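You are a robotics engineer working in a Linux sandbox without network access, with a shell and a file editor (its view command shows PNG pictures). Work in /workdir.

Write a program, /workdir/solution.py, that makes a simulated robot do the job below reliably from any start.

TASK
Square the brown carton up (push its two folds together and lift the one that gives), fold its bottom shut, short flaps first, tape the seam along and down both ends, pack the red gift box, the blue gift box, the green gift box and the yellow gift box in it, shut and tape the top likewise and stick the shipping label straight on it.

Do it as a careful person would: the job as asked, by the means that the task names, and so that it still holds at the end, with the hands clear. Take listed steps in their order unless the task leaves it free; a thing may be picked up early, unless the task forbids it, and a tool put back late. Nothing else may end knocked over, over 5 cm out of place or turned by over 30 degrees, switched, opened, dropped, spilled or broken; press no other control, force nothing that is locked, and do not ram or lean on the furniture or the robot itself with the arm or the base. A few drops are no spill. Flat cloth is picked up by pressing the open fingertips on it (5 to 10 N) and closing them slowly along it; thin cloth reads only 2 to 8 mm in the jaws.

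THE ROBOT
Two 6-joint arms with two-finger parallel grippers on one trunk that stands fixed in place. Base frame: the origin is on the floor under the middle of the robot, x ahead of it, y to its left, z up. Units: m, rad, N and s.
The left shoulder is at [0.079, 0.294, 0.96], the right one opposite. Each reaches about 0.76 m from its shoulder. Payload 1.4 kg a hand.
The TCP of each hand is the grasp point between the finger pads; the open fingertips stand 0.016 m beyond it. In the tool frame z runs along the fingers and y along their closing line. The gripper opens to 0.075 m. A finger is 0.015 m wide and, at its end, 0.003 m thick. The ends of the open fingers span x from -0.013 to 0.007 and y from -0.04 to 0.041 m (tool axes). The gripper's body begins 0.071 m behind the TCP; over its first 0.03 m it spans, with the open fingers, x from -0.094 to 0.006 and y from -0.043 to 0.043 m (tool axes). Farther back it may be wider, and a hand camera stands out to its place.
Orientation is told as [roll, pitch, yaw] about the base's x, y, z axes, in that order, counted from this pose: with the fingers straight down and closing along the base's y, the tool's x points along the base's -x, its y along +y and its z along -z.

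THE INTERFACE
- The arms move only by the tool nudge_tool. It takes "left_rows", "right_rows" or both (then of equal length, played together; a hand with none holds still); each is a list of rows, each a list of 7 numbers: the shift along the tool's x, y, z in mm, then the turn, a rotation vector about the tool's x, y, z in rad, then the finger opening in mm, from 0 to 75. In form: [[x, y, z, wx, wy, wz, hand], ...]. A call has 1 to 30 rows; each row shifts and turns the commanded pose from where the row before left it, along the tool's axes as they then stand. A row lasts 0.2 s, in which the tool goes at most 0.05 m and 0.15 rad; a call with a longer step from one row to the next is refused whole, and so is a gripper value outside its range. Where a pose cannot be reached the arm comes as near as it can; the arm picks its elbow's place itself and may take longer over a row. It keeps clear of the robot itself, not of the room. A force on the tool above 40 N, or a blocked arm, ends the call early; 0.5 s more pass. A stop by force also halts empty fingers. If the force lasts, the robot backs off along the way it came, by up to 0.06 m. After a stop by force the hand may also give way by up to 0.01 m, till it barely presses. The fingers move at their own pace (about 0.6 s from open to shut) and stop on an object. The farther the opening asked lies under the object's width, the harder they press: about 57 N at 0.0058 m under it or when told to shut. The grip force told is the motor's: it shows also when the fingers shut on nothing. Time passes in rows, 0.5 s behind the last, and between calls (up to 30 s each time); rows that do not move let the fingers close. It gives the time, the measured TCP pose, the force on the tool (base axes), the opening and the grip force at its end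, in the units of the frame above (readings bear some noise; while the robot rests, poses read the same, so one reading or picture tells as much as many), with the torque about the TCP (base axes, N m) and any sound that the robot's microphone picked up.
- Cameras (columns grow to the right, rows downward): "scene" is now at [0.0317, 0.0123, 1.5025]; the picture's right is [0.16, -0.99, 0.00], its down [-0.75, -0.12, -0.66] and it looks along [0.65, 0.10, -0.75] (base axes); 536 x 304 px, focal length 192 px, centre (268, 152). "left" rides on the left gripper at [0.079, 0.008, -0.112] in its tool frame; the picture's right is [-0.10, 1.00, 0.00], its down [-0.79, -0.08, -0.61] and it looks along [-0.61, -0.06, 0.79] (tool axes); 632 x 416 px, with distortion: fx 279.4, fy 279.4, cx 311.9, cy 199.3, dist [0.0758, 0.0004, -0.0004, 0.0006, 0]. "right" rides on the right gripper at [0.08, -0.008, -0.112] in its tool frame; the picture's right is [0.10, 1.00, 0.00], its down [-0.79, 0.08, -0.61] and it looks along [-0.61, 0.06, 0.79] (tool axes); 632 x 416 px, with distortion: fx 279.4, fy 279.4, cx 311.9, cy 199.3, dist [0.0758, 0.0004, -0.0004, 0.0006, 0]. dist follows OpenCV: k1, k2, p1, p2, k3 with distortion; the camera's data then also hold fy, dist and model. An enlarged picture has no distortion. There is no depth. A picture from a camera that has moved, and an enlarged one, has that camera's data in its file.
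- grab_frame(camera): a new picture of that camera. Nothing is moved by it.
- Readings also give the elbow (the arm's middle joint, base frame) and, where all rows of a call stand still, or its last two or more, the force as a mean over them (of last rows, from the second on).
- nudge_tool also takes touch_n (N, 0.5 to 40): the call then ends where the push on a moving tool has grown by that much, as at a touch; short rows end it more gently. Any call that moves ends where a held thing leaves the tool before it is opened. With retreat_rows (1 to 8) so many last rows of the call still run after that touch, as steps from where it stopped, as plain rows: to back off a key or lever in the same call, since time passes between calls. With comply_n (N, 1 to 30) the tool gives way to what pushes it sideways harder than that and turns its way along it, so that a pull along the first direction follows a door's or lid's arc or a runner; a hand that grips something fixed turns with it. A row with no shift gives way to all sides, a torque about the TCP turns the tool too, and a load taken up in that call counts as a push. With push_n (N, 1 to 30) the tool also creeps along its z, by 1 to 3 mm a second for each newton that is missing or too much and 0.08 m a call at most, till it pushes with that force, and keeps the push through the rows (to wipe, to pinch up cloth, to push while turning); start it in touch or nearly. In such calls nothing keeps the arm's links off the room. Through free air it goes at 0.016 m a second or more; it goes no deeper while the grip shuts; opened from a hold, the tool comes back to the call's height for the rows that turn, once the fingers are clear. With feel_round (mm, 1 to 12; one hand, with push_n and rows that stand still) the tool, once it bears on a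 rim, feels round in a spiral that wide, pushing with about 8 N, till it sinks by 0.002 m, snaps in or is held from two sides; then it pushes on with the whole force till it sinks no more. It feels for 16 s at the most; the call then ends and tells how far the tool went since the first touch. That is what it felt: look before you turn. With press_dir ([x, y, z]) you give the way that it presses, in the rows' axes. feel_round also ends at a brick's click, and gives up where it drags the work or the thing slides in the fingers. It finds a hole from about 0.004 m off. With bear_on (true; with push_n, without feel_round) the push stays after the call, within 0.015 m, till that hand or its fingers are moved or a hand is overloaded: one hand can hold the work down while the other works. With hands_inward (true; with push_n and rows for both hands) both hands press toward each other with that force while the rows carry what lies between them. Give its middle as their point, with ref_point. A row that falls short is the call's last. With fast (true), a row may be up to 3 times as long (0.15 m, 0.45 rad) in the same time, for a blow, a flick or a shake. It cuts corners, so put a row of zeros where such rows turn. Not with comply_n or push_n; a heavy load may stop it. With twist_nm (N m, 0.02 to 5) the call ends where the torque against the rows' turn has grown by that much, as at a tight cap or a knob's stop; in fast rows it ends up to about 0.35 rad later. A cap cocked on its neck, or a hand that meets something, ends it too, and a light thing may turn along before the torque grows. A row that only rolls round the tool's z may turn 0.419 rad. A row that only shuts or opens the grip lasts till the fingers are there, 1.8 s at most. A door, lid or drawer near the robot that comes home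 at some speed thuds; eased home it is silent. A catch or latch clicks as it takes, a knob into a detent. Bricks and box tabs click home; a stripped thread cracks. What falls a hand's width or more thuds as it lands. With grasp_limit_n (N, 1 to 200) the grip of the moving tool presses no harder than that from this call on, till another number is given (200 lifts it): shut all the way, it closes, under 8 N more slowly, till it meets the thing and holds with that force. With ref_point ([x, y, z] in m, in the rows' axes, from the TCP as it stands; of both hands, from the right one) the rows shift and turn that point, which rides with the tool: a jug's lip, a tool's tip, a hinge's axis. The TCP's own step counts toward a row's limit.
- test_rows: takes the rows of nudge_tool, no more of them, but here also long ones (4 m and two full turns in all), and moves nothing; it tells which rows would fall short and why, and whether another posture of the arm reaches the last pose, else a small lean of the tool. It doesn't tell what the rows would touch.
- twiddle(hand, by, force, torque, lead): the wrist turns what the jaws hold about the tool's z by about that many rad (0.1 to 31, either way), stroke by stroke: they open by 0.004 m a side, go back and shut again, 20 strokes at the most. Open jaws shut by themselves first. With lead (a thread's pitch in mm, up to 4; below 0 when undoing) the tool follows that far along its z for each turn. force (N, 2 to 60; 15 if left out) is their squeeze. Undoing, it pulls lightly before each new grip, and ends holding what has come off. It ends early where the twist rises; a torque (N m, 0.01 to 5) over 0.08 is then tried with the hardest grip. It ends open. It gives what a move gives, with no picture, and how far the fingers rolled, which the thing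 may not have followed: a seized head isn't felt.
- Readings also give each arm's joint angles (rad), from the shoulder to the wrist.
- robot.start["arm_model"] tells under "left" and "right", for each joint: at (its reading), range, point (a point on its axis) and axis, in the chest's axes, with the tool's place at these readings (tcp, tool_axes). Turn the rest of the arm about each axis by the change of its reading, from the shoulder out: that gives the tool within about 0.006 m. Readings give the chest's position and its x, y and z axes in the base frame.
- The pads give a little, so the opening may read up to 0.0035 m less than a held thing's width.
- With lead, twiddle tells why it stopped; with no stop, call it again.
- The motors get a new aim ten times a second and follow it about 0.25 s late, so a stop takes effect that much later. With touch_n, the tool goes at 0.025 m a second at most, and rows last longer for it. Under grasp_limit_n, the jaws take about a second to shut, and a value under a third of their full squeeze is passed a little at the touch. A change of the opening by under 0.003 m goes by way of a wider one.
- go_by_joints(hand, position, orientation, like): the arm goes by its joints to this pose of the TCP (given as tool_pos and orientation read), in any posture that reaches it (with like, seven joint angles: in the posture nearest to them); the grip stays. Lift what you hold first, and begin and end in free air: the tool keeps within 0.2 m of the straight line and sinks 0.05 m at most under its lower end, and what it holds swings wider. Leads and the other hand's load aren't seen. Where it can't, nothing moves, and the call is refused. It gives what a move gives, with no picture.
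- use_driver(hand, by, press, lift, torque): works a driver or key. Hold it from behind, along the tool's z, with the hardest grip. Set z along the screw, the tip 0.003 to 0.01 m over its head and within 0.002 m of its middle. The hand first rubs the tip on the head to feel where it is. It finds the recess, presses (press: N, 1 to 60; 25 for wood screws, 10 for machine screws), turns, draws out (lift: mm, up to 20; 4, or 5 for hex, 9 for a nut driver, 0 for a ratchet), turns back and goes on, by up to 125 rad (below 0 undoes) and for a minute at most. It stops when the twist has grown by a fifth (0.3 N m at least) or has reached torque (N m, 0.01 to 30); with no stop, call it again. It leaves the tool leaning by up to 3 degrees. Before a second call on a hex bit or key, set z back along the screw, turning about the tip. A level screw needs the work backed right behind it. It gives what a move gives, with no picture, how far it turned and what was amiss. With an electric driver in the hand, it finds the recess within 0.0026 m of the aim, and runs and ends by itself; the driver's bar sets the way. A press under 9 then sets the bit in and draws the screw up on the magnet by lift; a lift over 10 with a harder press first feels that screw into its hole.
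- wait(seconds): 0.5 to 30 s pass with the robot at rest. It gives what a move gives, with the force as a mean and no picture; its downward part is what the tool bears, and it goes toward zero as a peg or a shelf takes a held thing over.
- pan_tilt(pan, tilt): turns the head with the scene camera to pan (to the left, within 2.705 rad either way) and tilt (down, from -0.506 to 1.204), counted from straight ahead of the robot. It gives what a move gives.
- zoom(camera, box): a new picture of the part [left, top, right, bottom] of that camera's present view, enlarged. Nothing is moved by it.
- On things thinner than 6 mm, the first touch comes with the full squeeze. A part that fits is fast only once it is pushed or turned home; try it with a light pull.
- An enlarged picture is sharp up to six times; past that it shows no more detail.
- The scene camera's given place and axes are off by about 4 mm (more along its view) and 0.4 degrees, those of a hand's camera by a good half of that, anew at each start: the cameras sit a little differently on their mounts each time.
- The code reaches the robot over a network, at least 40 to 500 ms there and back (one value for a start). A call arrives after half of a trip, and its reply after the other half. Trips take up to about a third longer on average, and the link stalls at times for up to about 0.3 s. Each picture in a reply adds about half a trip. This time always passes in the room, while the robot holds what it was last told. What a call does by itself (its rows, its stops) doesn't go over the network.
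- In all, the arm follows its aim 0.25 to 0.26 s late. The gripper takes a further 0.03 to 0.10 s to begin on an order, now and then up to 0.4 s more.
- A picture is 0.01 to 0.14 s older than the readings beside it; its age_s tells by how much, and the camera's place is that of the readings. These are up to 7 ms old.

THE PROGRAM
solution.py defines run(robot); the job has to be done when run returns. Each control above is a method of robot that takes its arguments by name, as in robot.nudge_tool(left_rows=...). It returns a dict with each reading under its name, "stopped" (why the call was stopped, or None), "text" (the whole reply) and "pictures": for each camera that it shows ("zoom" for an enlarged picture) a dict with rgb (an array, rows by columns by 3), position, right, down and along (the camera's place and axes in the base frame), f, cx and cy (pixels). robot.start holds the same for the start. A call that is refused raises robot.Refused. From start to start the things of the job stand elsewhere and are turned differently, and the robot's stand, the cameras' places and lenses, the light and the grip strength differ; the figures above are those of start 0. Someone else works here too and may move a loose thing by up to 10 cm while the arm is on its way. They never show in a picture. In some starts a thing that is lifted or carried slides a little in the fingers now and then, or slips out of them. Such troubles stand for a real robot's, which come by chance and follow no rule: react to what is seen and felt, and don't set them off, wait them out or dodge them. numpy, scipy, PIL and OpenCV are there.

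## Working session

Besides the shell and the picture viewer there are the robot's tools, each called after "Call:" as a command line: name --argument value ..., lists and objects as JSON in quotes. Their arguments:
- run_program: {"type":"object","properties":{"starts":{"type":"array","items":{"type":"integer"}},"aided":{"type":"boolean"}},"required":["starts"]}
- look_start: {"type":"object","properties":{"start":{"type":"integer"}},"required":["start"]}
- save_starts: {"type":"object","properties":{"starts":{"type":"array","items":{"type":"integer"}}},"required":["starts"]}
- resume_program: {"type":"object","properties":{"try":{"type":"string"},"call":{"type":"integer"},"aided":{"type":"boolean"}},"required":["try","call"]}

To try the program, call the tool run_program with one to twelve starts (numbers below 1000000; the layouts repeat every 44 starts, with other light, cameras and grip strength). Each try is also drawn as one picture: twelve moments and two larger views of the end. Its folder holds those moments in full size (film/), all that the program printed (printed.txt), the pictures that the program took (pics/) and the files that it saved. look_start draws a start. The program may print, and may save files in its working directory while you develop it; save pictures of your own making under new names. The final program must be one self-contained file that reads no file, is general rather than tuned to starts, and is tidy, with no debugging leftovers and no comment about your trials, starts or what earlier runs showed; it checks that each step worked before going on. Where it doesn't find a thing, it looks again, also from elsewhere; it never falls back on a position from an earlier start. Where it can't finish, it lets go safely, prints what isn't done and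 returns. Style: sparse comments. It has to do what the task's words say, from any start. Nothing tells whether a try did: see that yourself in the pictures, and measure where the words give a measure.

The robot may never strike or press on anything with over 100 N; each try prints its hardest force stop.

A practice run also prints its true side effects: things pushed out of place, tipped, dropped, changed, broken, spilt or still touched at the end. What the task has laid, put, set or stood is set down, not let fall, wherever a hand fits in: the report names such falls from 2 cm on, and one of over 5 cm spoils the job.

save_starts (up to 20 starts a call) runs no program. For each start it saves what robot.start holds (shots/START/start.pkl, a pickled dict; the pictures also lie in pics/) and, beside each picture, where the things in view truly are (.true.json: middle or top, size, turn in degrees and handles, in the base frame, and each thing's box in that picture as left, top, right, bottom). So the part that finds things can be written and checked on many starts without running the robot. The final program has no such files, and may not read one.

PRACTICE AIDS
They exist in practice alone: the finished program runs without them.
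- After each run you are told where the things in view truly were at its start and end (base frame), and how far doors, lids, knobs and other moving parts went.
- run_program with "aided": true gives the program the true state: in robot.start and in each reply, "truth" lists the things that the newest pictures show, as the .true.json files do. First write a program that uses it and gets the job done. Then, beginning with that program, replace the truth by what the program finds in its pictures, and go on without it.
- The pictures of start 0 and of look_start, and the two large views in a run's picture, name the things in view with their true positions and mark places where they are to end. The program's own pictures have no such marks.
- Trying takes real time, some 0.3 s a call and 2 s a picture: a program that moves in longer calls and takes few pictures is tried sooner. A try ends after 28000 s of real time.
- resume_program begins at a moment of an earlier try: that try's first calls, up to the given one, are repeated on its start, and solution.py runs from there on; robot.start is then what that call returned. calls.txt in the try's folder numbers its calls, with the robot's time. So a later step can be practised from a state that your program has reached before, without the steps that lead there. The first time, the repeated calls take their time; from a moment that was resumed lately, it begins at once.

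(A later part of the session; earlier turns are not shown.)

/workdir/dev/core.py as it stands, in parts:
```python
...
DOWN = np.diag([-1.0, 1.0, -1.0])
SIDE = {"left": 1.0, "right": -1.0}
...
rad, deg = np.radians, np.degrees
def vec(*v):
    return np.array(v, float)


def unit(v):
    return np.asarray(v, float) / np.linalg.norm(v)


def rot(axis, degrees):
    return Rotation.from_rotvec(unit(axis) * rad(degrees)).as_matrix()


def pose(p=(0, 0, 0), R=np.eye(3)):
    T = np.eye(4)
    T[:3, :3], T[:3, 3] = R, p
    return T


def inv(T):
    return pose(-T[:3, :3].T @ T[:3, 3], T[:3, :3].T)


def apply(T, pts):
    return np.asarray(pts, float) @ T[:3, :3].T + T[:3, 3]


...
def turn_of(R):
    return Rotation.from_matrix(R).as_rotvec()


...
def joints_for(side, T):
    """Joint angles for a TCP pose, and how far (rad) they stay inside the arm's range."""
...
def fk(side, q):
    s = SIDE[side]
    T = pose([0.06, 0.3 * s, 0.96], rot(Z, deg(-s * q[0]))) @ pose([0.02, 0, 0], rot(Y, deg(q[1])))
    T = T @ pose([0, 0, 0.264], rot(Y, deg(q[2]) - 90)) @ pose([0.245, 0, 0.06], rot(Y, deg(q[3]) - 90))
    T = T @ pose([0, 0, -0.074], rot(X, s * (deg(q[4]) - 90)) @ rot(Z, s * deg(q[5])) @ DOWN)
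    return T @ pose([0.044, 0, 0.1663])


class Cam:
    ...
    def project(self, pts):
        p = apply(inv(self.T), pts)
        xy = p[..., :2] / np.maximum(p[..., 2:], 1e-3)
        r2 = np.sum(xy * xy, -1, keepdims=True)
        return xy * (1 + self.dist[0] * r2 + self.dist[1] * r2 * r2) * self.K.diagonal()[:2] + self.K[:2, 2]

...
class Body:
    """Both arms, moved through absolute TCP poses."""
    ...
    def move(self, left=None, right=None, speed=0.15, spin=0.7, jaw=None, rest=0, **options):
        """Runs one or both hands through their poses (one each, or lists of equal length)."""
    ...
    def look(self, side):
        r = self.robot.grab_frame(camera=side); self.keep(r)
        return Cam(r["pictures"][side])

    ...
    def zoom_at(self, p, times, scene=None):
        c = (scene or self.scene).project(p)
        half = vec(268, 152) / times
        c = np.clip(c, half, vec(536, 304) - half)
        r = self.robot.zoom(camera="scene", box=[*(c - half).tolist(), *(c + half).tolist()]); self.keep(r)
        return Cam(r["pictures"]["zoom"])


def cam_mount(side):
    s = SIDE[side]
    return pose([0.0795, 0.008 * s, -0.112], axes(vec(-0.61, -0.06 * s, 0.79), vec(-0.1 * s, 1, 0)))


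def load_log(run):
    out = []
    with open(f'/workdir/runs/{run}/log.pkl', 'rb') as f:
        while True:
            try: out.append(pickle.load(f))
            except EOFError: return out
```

View /workdir/m.png

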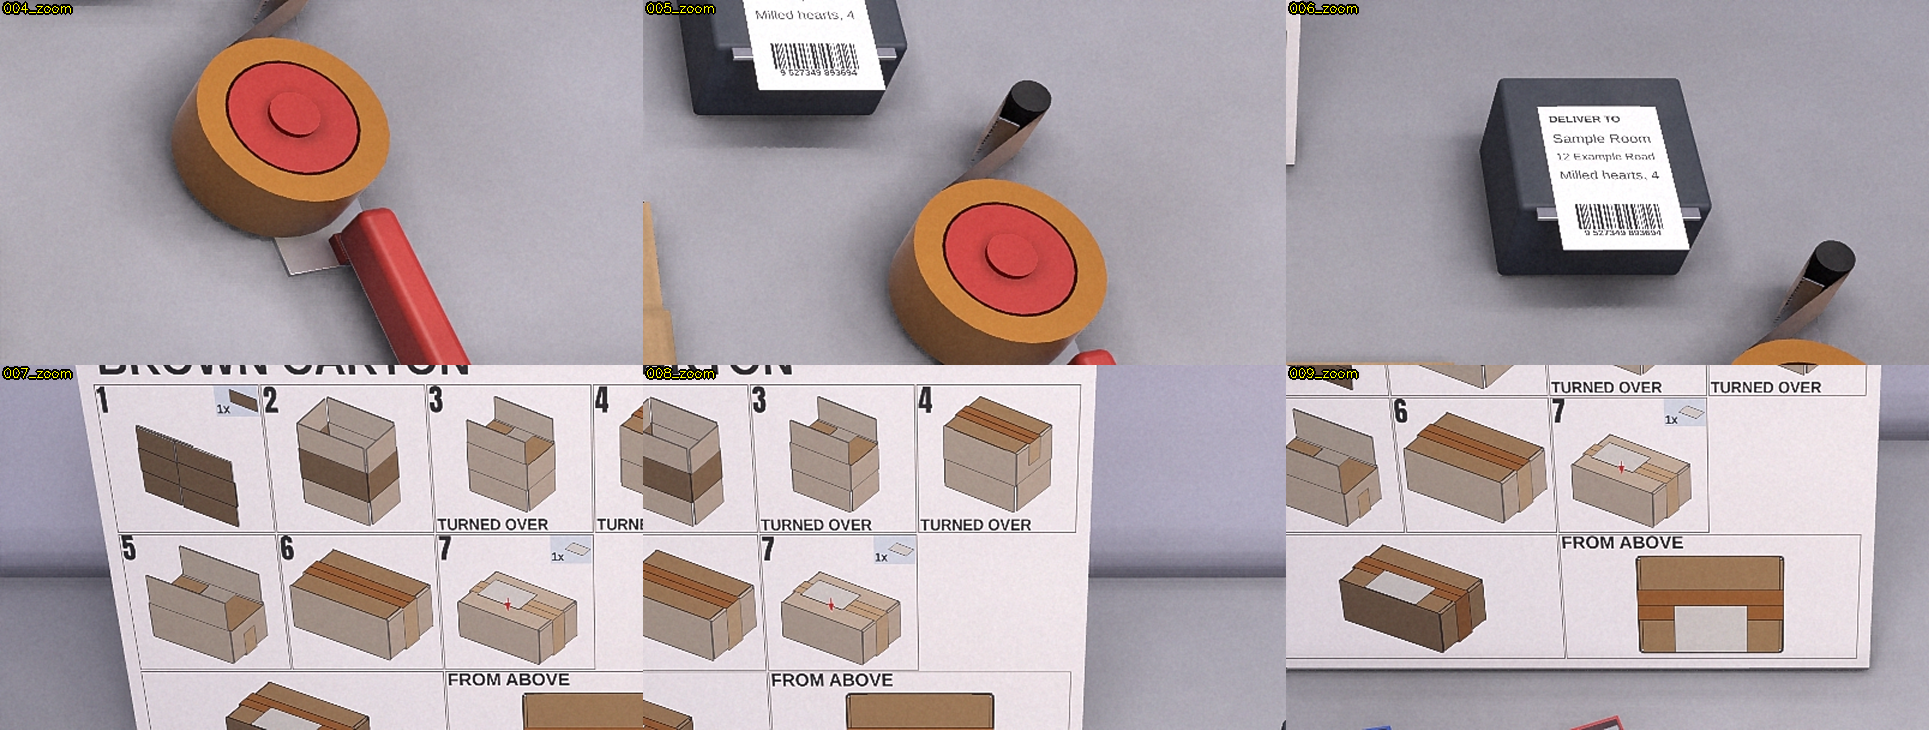

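View /workdir/m2.png

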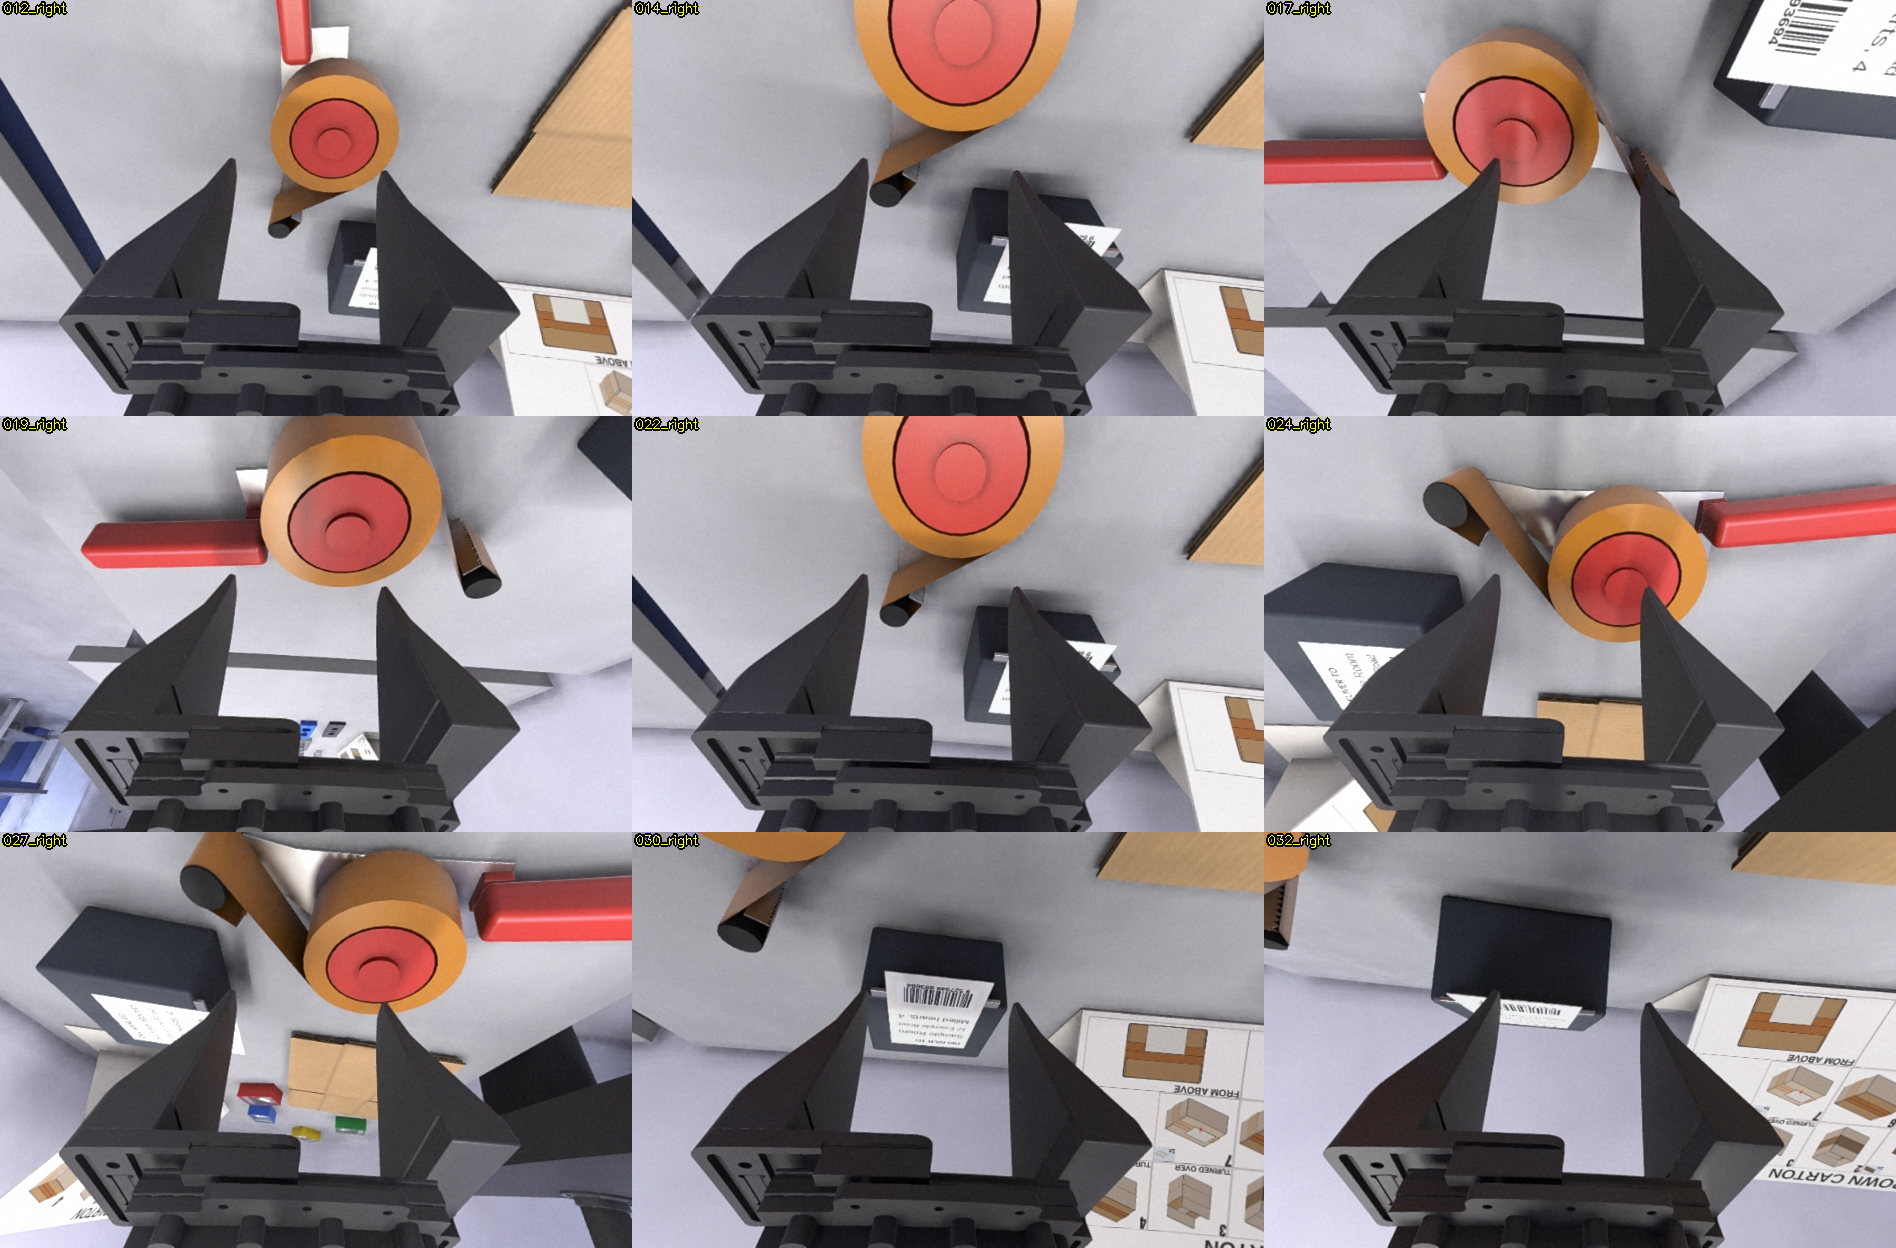

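```bash
cd /workdir; cat > dev/tools.py <<'EOF'
import sys; sys.path.insert(0,'/workdir/dev')
from core import *
def pics(run):
    return [(k,Cam(v),r) for r in load_log(run) for k,v in r['pictures'].items()]
def ortho(cam,T,x0,x1,y0,y1,z,res,grid=0.01):
    xs=np.arange(x0,x1,res); ys=np.arange(y1,y0,-res)
    G=np.stack([*np.meshgrid(xs,ys),np.full((len(ys),len(xs)),z)],-1)
    px=cam.project(apply(T,G)).astype(np.float32)-0.5
    im=cv2.remap(cam.rgb[...,::-1].copy(),px[...,0],px[...,1],cv2.INTER_CUBIC)
    if grid:
        for x in np.arange(np.ceil(x0/grid),x1/grid):
            u=int(round((x*grid-x0)/res)); im[::4,min(u,im.shape[1]-1)]=(255,255,0); cv2.putText(im,f'{x*grid*1000:.0f}',(u-8,10),0,0.3,(0,255,0))
        for y in np.arange(np.ceil(y0/grid),y1/grid):
            v=int(round((y1-y*grid)/res)); im[min(v,im.shape[0]-1),::4]=(255,255,0); cv2.putText(im,f'{y*grid*1000:.0f}',(0,v+3),0,0.3,(0,255,0))
    return im
def stack(ims,cols):
    h=max(i.shape[0] for i in ims); w=max(i.shape[1] for i in ims); rows=(len(ims)+cols-1)//cols
    M=np.zeros((rows*h,cols*w,3),np.uint8)
    for k,i in enumerate(ims): M[k//cols*h:k//cols*h+i.shape[0],k%cols*w:k%cols*w+i.shape[1]]=i
    return M
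EOF
python3 - <<'EOF'
import sys; sys.path.insert(0,'dev')
from tools import *
P=pics('005_start2')
T=pose([0.384,-0.381,0.769],rot(Z,10))
a=ortho(P[0][1],T,-0.17,0.17,-0.08,0.08,0.013,0.0005,0.02)
b=ortho(P[1][1],T,-0.17,0.17,-0.08,0.08,0.013,0.0005,0.02)
c=ortho(P[2][1],T,-0.17,0.17,-0.08,0.08,0.025,0.0005,0.02)
d=ortho(P[2][1],T,0.08,0.17,-0.06,-0.01,0.025,0.00015)
d=(255*(d/255)**0.6).astype(np.uint8)
e=cv2.resize(P[12][1].rgb[20:150,140:330,::-1],None,fx=3,fy=3,interpolation=cv2.INTER_CUBIC)
f=cv2.resize(P[14][1].rgb[0:130,40:230,::-1],None,fx=3,fy=3,interpolation=cv2.INTER_CUBIC)
cv2.imwrite('m.png',stack([a,b,c,d,e,f],2))
EOF
```

```text
(no output)
```

View /workdir/m.png

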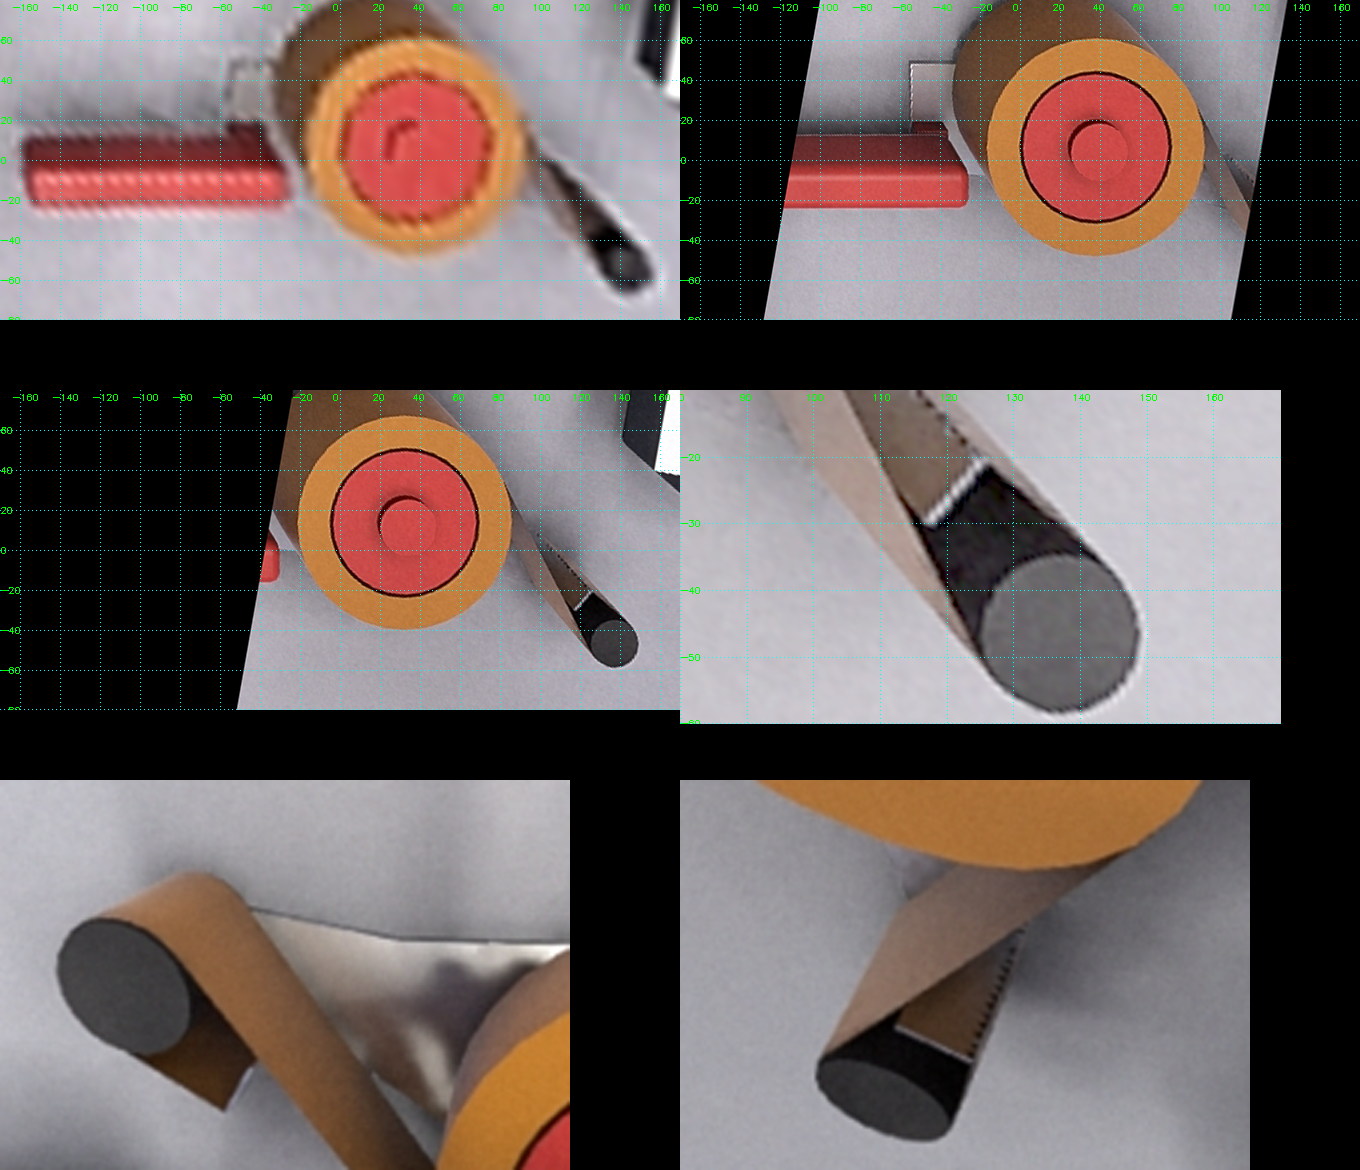

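```bash
cd /workdir; cat > dev/e2.py <<'EOF'
def poses(side):
    s=SIDE[side]; out=[]
    for p,yaw,pitch,roll in [((0.33,0.03,0.95),0,15,0),((0.33,0.03,0.95),-50,15,0),((0.36,0.03,0.95),-100,15,0),((0.36,0.03,0.95),-140,10,0),((0.36,0.0,0.95),40,15,0),((0.33,0.05,0.95),0,10,-30),((0.33,0.10,0.95),0,10,-55),((0.30,0.1,0.92),-45,-20,0),((0.36,0.2,0.9),-90,-30,0),((0.42,0.05,0.9),-90,0,0),((0.30,0.03,0.88),0,0,0)]:
        T=pose([p[0],p[1]*s,p[2]],rot(Z,yaw*s)@rot(X,roll*s)@rot(Y,pitch)@DOWN); out.append(T)
    return out
def run(robot):
    b = Body(robot)
    park={s:pose([0.28,0.42*SIDE[s],0.98],DOWN) for s in SIDE}
    b.move(**park)
    robot.pan_tilt(pan=0, tilt=1.0)
    b.scene = b.look('scene')
    b.zoom_at(vec(0.36,0,0.75),4)
    for s in SIDE:
        for T in poses(s):
            b.move(**{s:T}, rest=3); b.look(s)
        b.move(**{s:park[s]})
EOF
cat dev/core.py dev/e2.py > solution.py; python3 -c "
from solution import *
for T in poses('left'):
    q,m=joints_for('left',T); print(q,m)
"
```

```text
[0.6495 0.8114 0.881  1.6595 1.4136 0.6329] -0.12445977233826988
[ 0.8014  1.0162  0.5064  1.8801  1.5892 -0.0689] -0.34511898337521774
[ 0.893   0.8495  0.8111  1.6556  1.7669 -0.8351] -0.12056277482831601
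[ 0.9125  0.5085  1.3441  1.2961  1.7452 -1.5303] 0.23890535296773963
[0.5905 0.7184 1.0359 1.4617 1.3196 1.2792] 0.07326496192613074
[0.4656 0.4237 1.5533 1.0875 1.0263 0.4402] 0.4474684084478737
[0.2077 0.3705 1.8162 0.9613 0.6003 0.1133] 0.5652805147844734
[ 0.69    0.0285  2.0349  0.7305  1.5382 -0.0897] 0.804477050851401
[ 0.1812  0.147   1.9931  0.8978  1.0566 -1.3623] 0.6372440981657377
[ 0.6848  0.8176  0.9944  1.3296  1.5708 -0.886 ] 0.20544046312263364
[0.7601 0.5127 1.5785 1.0504 1.5708 0.7601] 0.48464535196819813
```

Call:
run_program --starts '[2]' --aided true

```text
start 2: the program ran to its end; ended at 87 s after 50 calls; force stops 0; side effects: none; picture: runs/006_start2/film.png
truly, at the start (base frame, m): brown carton middle [0.36, 0.085, 0.742], turned -90.0 degrees; red gift box middle [0.539, 0.101, 0.756], turned 111.0 degrees; brown carton inside top [0.32, 0.085, 0.818], turned -90.0 degrees; blue gift box middle [0.543, 0.271, 0.756], turned -169.0 degrees; green gift box middle [0.304, 0.26, 0.756], turned -80.0 degrees; yellow gift box middle [0.408, 0.466, 0.756], turned -123.0 degrees; shipping label middle [0.58, -0.27, 0.815], turned -90.0 degrees; red tape gun middle [0.384, -0.381, 0.769], turned 10.0 degrees; brown carton left bottom flap middle [0.28, 0.12, 0.748], turned to 0.0 degrees (shut 90.0, open 0.0); brown carton left wall middle [0.36, 0.12, 0.748], turned to 2.0 degrees (shut 90.0, open 0.0); brown carton front bottom flap middle [0.276, 0.085, 0.742], turned to 0.0 degrees (shut 90.0, open 0.0); brown carton left top flap middle [0.44, 0.12, 0.748], turned to 0.0 degrees (shut 90.0, open 0.0); brown carton front top flap middle [0.444, 0.085, 0.742], turned to 0.0 degrees (shut 90.0, open 0.0);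 brown carton right bottom flap middle [0.28, -0.1, 0.744], turned to -0.0 degrees (shut 90.0, open 0.0); brown carton right wall middle [0.36, -0.1, 0.744], turned to 2.0 degrees (shut 90.0, open 0.0); label feeder middle [0.606, -0.27, 0.777], turned -90.0 degrees
truly, at the end (base frame, m): brown carton middle [0.36, 0.085, 0.742], turned -90.0 degrees; red gift box middle [0.539, 0.101, 0.756], turned 111.0 degrees; brown carton inside top [0.32, 0.085, 0.818], turned -90.0 degrees; blue gift box middle [0.543, 0.271, 0.756], turned -169.0 degrees; green gift box middle [0.304, 0.26, 0.756], turned -80.0 degrees; shipping label middle [0.58, -0.27, 0.815], turned -90.0 degrees; brown carton left bottom flap middle [0.28, 0.12, 0.748], turned to 0.0 degrees (shut 90.0, open 0.0); brown carton front bottom flap middle [0.276, 0.085, 0.742], turned to 0.0 degrees (shut 90.0, open 0.0); brown carton back bottom flap middle [0.276, -0.065, 0.751], turned to 0.0 degrees (shut 90.0, open 0.0); brown carton left wall middle [0.36, 0.12, 0.748], turned to 2.0 degrees (shut 90.0, open 0.0); brown carton back wall middle [0.36, -0.065, 0.751], turned to 178.0 degrees (shut 90.0, open 0.0); brown carton left top flap middle [0.44, 0.12, 0.748], turned to 0.0 degrees (shut 90.0, open 0.0); brown carton front top flap middle [0.444, 0.085, 0.742], turned to 0.0 degrees (shut 90.0, open 0.0); brown carton back top flap middle [0.444, -0.065, 0.751], turned to 0.0 degrees (shut 90.0, open 0.0); red tape gun middle [0.384, -0.381, 0.769], turned 10.0 degrees
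truly, parts that move: brown carton left bottom flap turns from 90 (shut) to 0 (open) degrees: 0 at the start, 0 to 0 on the way, 0 at the end; brown carton left wall turns from 90 (shut) to 0 (open) degrees: 2 at the start, 2 to 2 on the way, 2 at the end; brown carton front bottom flap turns from 90 (shut) to 0 (open) degrees: 0 at the start, 0 to 0 on the way, 0 at the end; brown carton left top flap turns from 90 (shut) to 0 (open) degrees: 0 at the start, 0 to 0 on the way, 0 at the end; brown carton front top flap turns from 90 (shut) to 0 (open) degrees: 0 at the start, 0 to 0 on the way, 0 at the end; brown carton right bottom flap turns from 90 (shut) to 0 (open) degrees: -0 at the start, -0 to -0 on the way, -0 at the end; brown carton right wall turns from 90 (shut) to 0 (open) degrees: 2 at the start, 2 to 2 on the way, 2 at the end; brown carton back bottom flap turns from 90 (shut) to 0 (open) degrees: 0 at the start, 0 to 0 on the way, 0 at the end
its end (1 is at the shoulder); short by 0.02 m and 0.0 rad)
  !! out of range right -0.124
  t49.4 r at [ 0.3286 -0.0721  0.9506] err [ -1.4 -42.1   0.6] [ 0.1 -3.6  0.9] F [-3.5, -2.2, -0.8] w 0.075 0.0
   > right hand out of reach, approached as far as the arm can: row 13 (row 13: joint 4 at its end (1 is at the shoulder); short by 0.01 m and 0.017 rad)
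  !! out of range right -0.349
  t51.2 r at [ 0.327  -0.0705  0.9509] err [ -3.  -40.5   0.9] [  1.9  -3.2 -48. ] F [-3.9, -2.2, -0.4] w 0.075 0.0
   > right hand out of reach, approached as far as the arm can: row 1 (row 1: joint 4 at its end (1 is at the shoulder); short by 0.002 m and 0.07 rad)
  !! out of range right -0.361
  t53.0 r at [ 0.3267 -0.0714  0.9503] err [-33.3 -41.4   0.3] [  3.7  -1.8 -94.9] F [-2.8, -1.9, -0.6] w 0.075 0.1
   > right hand out of reach, approached as far as the arm can: row 1 (row 1: joint 4 at its end (1 is at the shoulder); short by 0.003 m and 0.07 rad)
  !! out of range right -0.049
  t56.6 r at [ 0.3228 -0.0684  0.9494] err [-37.2 -38.4  -0.6] [  2.4  -0.2 -94.6] F [0.0, -0.1, 0.6] w 0.075 0.1
  !! out of range right -0.431
  t62.0 r at [ 0.3446 -0.0731  0.9442] err [-15.4 -73.1  -5.8] [  0.4  -2.7 -48.4] F [3.0, 1.2, 0.7] w 0.075 0.1
   > right hand out of reach, approached as far as the arm can: row 18 (row 18: joint 6 at its end (1 is at the shoulder); short by 0.001 m and 0.07 rad)
  t65.7 r at [ 0.2924 -0.0852  0.9412] err [-37.6 -35.2  -8.8] [  0.   -3.2 -51.9] F [1.4, 0.0, 0.9] w 0.075 0.1
  t68.8 r at [ 0.2538 -0.1126  0.941 ] err [-76.2 -12.6  -9. ] [  0.7  -2.8 -50.8] F [1.0, 1.0, 1.3] w 0.075 0.0
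  t73.0 r at [ 0.2325 -0.0892  0.9083] err [-67.5  10.8 -11.7] [  3.1  -2.6 -50.7] F [0.6, -1.6, -1.7] w 0.075 0.1
  t75.5 r at [ 0.2124 -0.1611  0.8975] err [-147.6   38.9   -2.5] [ -1.6  -0.6 -69.6] F [0.2, 2.3, 0.5] w 0.075 0.1
   > right hand out of reach, approached as far as the arm can: row 4 (row 4: the arm would meet the robot's body; short by 0.006 m and 0.035 rad)
  t78.9 r at [ 0.3739 -0.1563  0.8993] err [ -46.1 -106.3   -0.7] [  0.   -2.2 -68. ] F [-3.5, -1.2, -0.4] w 0.075 0.1
  t83.5 r at [ 0.3476 -0.0413  0.8746] err [ 47.6 -11.3  -5.4] [ -1.6  -1.2 -66.7] F [2.1, 0.9, 0.3] w 0.075 0.1
  t86.7 r at [ 0.1861 -0.0936  0.9221] err [-93.9 326.4 -57.9] [  1.   -1.7 -66.3] F [1.4, 1.3, 0.5] w 0.075 0.0
   > right hand out of reach, approached as far as the arm can: row 7 (row 7: joint 6 at its end (1 is at the shoulder); short by 0.015 m and 0.0 rad)
```

```bash
cd /workdir; python3 - <<'EOF'
import sys; sys.path.insert(0,'dev')
from tools import *
P=pics('006_start2')
T=pose([0.36,0.01,0.74],rot(Z,-90))
a=ortho(P[1][1],T,-0.21,0.21,-0.14,0.14,0.011,0.0005,0.02)
cv2.imwrite('m2.png',a)
ims=[]
C=np.array([[-.185,-.12,.007],[-.035,-.12,.012],[.185,-.12,.012],[.185,.12,.012],[-.035,.12,.012],[-.185,.12,.007]])
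for k,c,r in P[2:14]:
    im=c.rgb[...,::-1].copy()
    for i in range(6):
        px=c.project(apply(T,np.linspace(C[i],C[(i+1)%6],10)))
        cv2.polylines(im,[np.clip(px,-2000,2000).astype(np.int32)],False,(0,255,0))
    ims.append(cv2.resize(im,None,fx=0.65,fy=0.65,interpolation=cv2.INTER_AREA))
cv2.imwrite('m.png',stack(ims,4))
EOF
```

```text
(no output)
```

View /workdir/m.png

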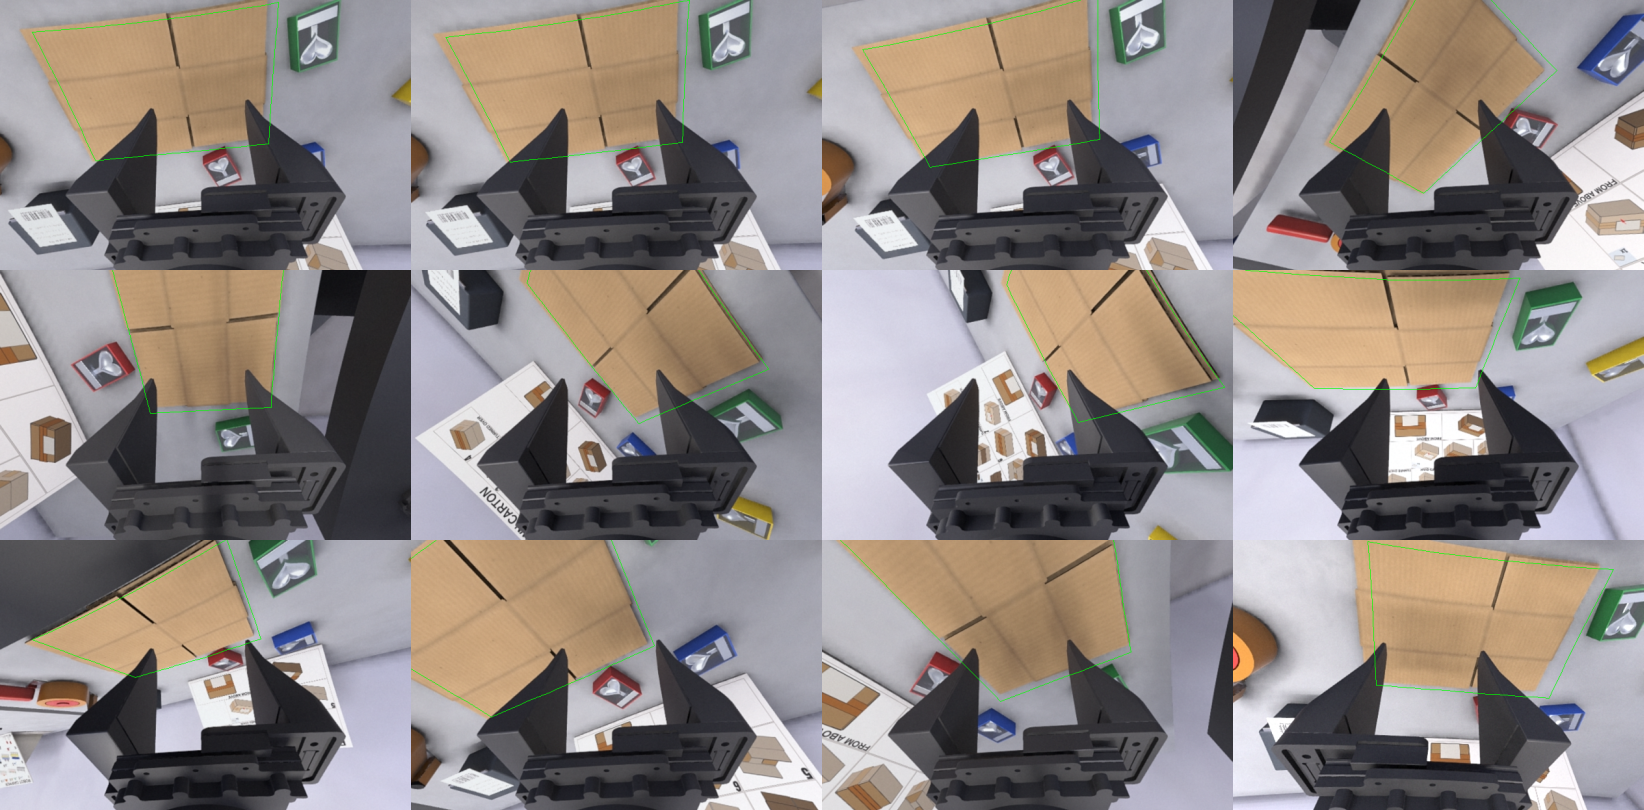

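View /workdir/m2.png

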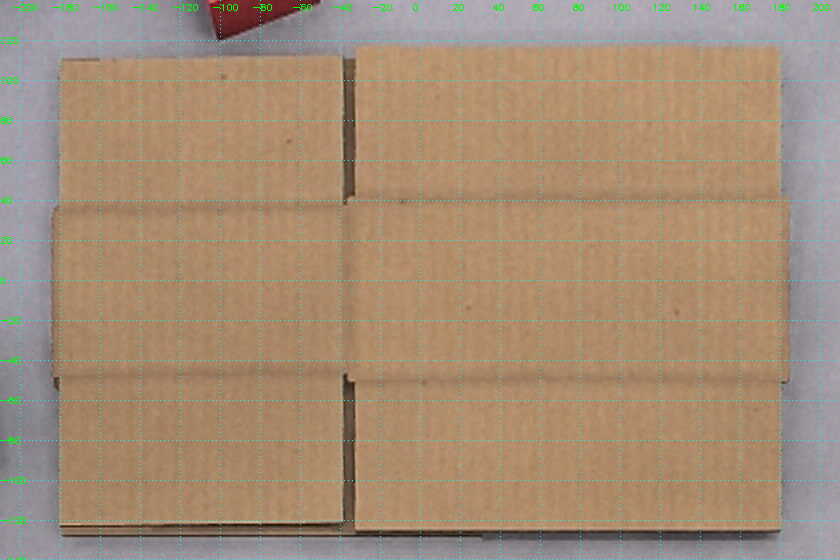

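```bash
cd /workdir; cat > dev/a1.py <<'EOF'
from tools import *
from scipy.optimize import least_squares
from scipy.ndimage import map_coordinates
def brown(rgb):
    f=cv2.GaussianBlur(rgb.astype(np.float32),(0,0),0.7)
    return (f[...,0]-f[...,2]), f.mean(-1)
E=[([-.182,-.1175,.006],[-.038,-.1175,.012]),([-.032,-.121,.012],[.182,-.121,.012]),([.182,-.121,.012],[.182,-.05,.012]),([.182,.05,.012],[.182,.121,.012]),([.182,.121,.012],[-.032,.121,.012]),([-.038,.1175,.012],[-.182,.1175,.006]),([-.182,.1175,.006],[-.182,.05,.006]),([-.182,-.05,.006],[-.182,-.1175,.006])]
def fit(c,T):
    B,L=brown(c.rgb); T0=c.T.copy(); x=np.zeros(6)
    pts=np.concatenate([np.linspace(a,b,22)[1:-1] for a,b in E]); tan=np.concatenate([[unit(np.subtract(b,a))]*20 for a,b in E])
    pts,p2=apply(T,pts),apply(T,pts+tan*0.001)
    def set(x): c.T=pose(T0[:3,3]+x[:3],Rotation.from_rotvec(x[3:]).as_matrix()@T0[:3,:3])
    for rng in (40,20,8,4):
        set(x); u=c.project(pts); t=c.project(p2)-u; t/=np.linalg.norm(t,axis=1,keepdims=True); n=np.stack([-t[:,1],t[:,0]],1)
        s=np.arange(-rng-3,rng+3.1,.25); S=u[:,None]+n[:,None]*s[:,None]-0.5
        b=map_coordinates(B,[S[...,1],S[...,0]],order=1,cval=np.nan); l=map_coordinates(L,[S[...,1],S[...,0]],order=1,cval=np.nan)
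        g=b[:,8:-16]-b[:,16:-8]; ok=(l[:,24:]>95)&(b[:,24:]<20)&(b[:,:-24]>30)
        g=np.where(ok,g,0); k=np.nanargmax(np.nan_to_num(g),1); good=g[np.arange(len(g)),k]>12
        tgt=u+n*s[k+12][:,None]
        def res(x):
            set(x); return np.r_[((c.project(pts[good])-tgt[good])*n[good]).sum(1),x[:3]/0.02,x[3:]/0.1]
        r=least_squares(res,x,loss='soft_l1',f_scale=0.5); x=r.x
    set(x); D=c.T@inv(T0); cov=np.linalg.inv(r.jac.T@r.jac)
    return D,good.sum(),np.median(abs(r.fun)),np.sqrt(np.diag(cov))[:3].max()
if __name__=='__main__':
  P=pics('006_start2'); T=pose([0.36,0.01,0.74],rot(Z,-90)); data={'left':[],'right':[]}
  import re
  L=[l for l in open('/workdir/runs/006_start2/printed.txt')]
  for k,c,r in P[2:]:
    H=c.T@inv(cam_mount(k)); D,n,m,sd=fit(c,T); H2=D@H
    q=joints_for(k,H)[0]; q2=joints_for(k,H2)[0]
    print(k[0],n,f'{m:.2f} {sd*1000:.1f}',np.round(deg(q)),'dp',np.round((H2-H)[:3,3]*1000,1),'dr',np.round(deg(turn_of(D[:3,:3])),1),'dq',np.round(deg(q2-q),1))
EOF
cd dev; python3 a1.py
```

```text
l 123 0.25 2.2 [33. 34. 69. 86. 84. 32.] dp [ 6.7  8.6 -1.8] dr [ 0.8 -0.7 -1.5] dq [-0.9  0.4 -0.4  0.   1.4 -2.2]
l 121 0.26 2.3 [33. 35. 69. 86. 84. 31.] dp [ 6.8  8.4 -1.9] dr [ 0.8 -0.7 -1.3] dq [-0.9  0.4 -0.4 -0.   1.4 -2. ]
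l 119 0.25 2.5 [34. 35. 69. 87. 84. 27.] dp [ 6.   8.3 -1.4] dr [ 0.7 -0.9 -1.2] dq [-0.8 -0.   0.1 -0.3  1.4 -1.8]
l 116 0.25 1.7 [42. 35. 68. 85. 91. -4.] dp [ 7.9  8.3 -0.7] dr [ 0.5 -0.6 -1.3] dq [-1.1 -0.   0.2 -0.3  1.1 -2.3]
l 66 0.24 4.5 [ 26.   8. 109.  55.  78. 117.] dp [-5.9  7.8 -4.2] dr [ 1.  -1.5 -0.8] dq [-0.2 -2.2  3.2 -1.7  1.4 -1.2]
l 102 0.22 3.6 [ 27. -14. 135.  29.  77.  79.] dp [ 6.5  4.9 -6.1] dr [2.1 0.4 0.6] dq [-0.6  1.9 -1.1  0.7  1.4 -0.9]
l 80 0.23 5.5 [ 19. -42. 164.   5.  66.  76.] dp [15.1 -4.6 13.6] dr [2.1 4.9 1.4] dq [ 0.8  6.3 -8.6  7.1  2.   1.3]
l 92 0.14 4.9 [ 54.  -6. 126.  46. 109.  59.] dp [0.3 3.7 3.2] dr [ 1.6 -1.1 -0. ] dq [ 0.7 -0.2 -0.5  1.5  2.   0.2]
l 112 0.27 2.9 [ 49. -30. 146.  38. 105.  24.] dp [15.1  7.  -5.3] dr [ 0.6 -1.  -0.1] dq [-4.3  1.3  1.  -3.7 -1.  -4.6]
l 63 0.05 6.1 [24. 26. 90. 63. 92.  3.] dp [0.8 2.2 2.6] dr [ 1.8 -0.9 -0.6] dq [ 0.6 -0.2 -0.3  0.4  2.  -0. ]
l 85 0.22 1.9 [ 35.  27.  96.  59.  91. 103.] dp [-2.7  7.8 -1.1] dr [ 1.4 -1.5 -1.2] dq [ 0.2 -1.6  2.4 -1.2  2.  -1. ]
r 116 0.55 3.0 [33. 36. 67. 87. 84. 32.] dp [  0.    6.8 -10.5] dr [ 3.5 -3.3  0.7] dq [ 0.5 -3.7  7.2 -8.2 -1.  -0.4]
r 118 0.51 2.8 [34. 36. 67. 87. 84. 31.] dp [-0.3  7.7 -9.9] dr [ 3.4 -3.2  0.4] dq [ 0.6 -3.6  6.9 -7.9 -1.   0.1]
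r 117 0.51 2.8 [34. 36. 67. 87. 84. 28.] dp [  0.7   7.2 -10.5] dr [ 3.6 -3.   0.6] dq [ 0.4 -3.3  6.7 -7.8 -1.2 -0.3]
r 124 0.50 2.0 [42. 36. 66. 86. 91. -3.] dp [-3.7 14.6 -8.7] dr [ 2.6 -2.2  0.3] dq [ 1.7 -1.7  3.8 -5.4 -0.5  1.3]
r 61 0.22 4.7 [ 27.   8. 108.  55.  78. 117.] dp [0.  6.3 0.9] dr [ 2.  -3.3  1.1] dq [ 0.7 -2.   3.2 -4.9 -0.4 -0.3]
r 98 0.24 7.3 [ 28. -13. 134.  29.  77.  80.] dp [-0.7  7.1  4.2] dr [ 1.6 -3.7  1.1] dq [ 1.5 -2.1  2.3 -4.2  0.5  0.1]
r 58 0.21 14.2 [ 20. -40. 164.   2.  66.  77.] dp [-2.5  7.2 12.1] dr [ 0.7 -3.5  1.1] dq [ 2.6 -2.7  0.  -0.9  1.6  0.4]
r 100 0.13 1.8 [ 55.  -6. 126.  46. 109.  58.] dp [-5.7 15.  -0.1] dr [ 2.7 -1.4  1. ] dq [ 2.6 -0.6  1.  -2.9  0.1  1.8]
r 100 0.21 4.5 [ 49. -29. 147.  36. 104.  23.] dp [-4.3 15.7  2. ] dr [ 2.2 -2.4  1.3] dq [ 4.6 -0.8  0.8 -2.5  1.9  2.8]
r 65 0.19 5.6 [25. 27. 90. 62. 92.  3.] dp [ 0.4  9.8 -5.5] dr [ 1.8 -2.9  1.4] dq [ 1.2 -1.9  3.6 -5.1 -0.4 -0.1]
r 74 0.20 2.1 [ 36.  27.  95.  59.  92. 103.] dp [-0.4  9.6 -2.2] dr [ 2.4 -2.7  1. ] dq [ 1.  -1.6  3.2 -5.1 -0.3  0. ]
```

```bash
cd /workdir; cat > dev/a2.py <<'EOF'
from a1 import *
pts0=np.concatenate([np.linspace(a,b,22)[1:-1] for a,b in E]); tan=np.concatenate([[unit(np.subtract(b,a))]*20 for a,b in E])
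P=pics('006_start2'); T=pose([0.36,0.01,0.74],rot(Z,-90))
pts,p2=apply(T,pts0),apply(T,pts0+tan*0.001)
def match(c,rng):
        B,L=brown(c.rgb)
        u=c.project(pts); t=c.project(p2)-u; t/=np.linalg.norm(t,axis=1,keepdims=True); n=np.stack([-t[:,1],t[:,0]],1)
        s=np.arange(-rng-3,rng+3.1,.25); S=u[:,None]+n[:,None]*s[:,None]-0.5
        b=map_coordinates(B,[S[...,1],S[...,0]],order=1,cval=np.nan); l=map_coordinates(L,[S[...,1],S[...,0]],order=1,cval=np.nan)
        g=b[:,8:-16]-b[:,16:-8]; ok=(l[:,24:]>95)&(b[:,24:]<20)&(b[:,:-24]>30)
        g=np.where(ok,g,0); k=np.nanargmax(np.nan_to_num(g),1); good=g[np.arange(len(g)),k]>12
        return pts[good],(u+n*s[k+12][:,None])[good],n[good]
for side in SIDE:
    C=[c for k,c,r in P if k==side]; H=[c.T@inv(cam_mount(side)) for c in C]; Q=[joints_for(side,h)[0] for h in H]
    def set(x):
        for c,q in zip(C,Q): c.T=fk(side,q+x[:6])@cam_mount(side)@pose(x[6:9],Rotation.from_rotvec(x[9:12]).as_matrix())
    x=np.zeros(12)
    for rng in (40,20,10,6):
        set(x); M=[match(c,rng) for c in C]
        def parts(x):
            set(x); return [((c.project(p)-t)*n).sum(1) for c,(p,t,n) in zip(C,M)]
        r=least_squares(lambda x:np.r_[np.concatenate(parts(x))*0.3,x[:6]/0.05,x[6:9]/0.002,x[9:]/0.004],x,loss='soft_l1',f_scale=0.5); x=r.x
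    print(side,deg(x[:6]),x[6:9]*1000,deg(x[9:]),[round(float(np.median(abs(p))),2) for p in parts(x)], deg(np.sqrt(np.diag(np.linalg.inv(r.jac.T@r.jac))))[:6])
    for q in Q: print(np.round((fk(side,q+x[:6])-fk(side,q))[:3,3]*1000,1),end=' ')
    print()
EOF
cd dev; python3 a2.py
```

```text
left [ 0.1045 -1.6013  1.7346 -0.7766  1.5169 -0.803 ] [3.5511 2.578  6.0756] [ 0.2447 -0.037  -0.0614] [0.52, 0.52, 0.76, 1.0, 0.5, 1.05, 3.06, 0.73, 0.53, 1.3, 0.5] [0.1135 0.3779 0.3977 0.2324 0.1176 0.2929]
[-1.1  5.8  1.7] [-1.1  5.8  1.7] [-1.   5.8  1.8] [0.4 5.5 2.9] [-3.4  5.2 -1. ] [-2.5  5.4 -3.3] [-1.2  3.9 -5.9] [ 0.3  6.9 -0.5] [ 0.5  6.3 -2.9] [-2.   5.7  2.3] [-1.8  5.7  1.8] 
right [ 0.7872  2.6518 -1.9997 -1.8142 -0.7794  0.191 ] [ 0.661  -2.8194 -6.3747] [-1.264   0.4333  0.0886] [0.97, 0.75, 0.76, 0.76, 1.51, 1.26, 3.02, 0.77, 0.98, 3.0, 1.5] [0.121  0.3681 0.4152 0.2719 0.1484 0.4172]
[  7.6  13.8 -11.1] [  7.5  13.9 -11.1] [  7.4  13.9 -11.2] [  5.8  15.2 -11.8] [10.  13.1 -2.7] [ 8.9 12.1  3. ] [6.1 8.  9.3] [ 4.5 17.2 -1.3] [ 6.1 15.   4.1] [10.5 13.  -9.3] [ 7.  14.7 -7.8] 
```

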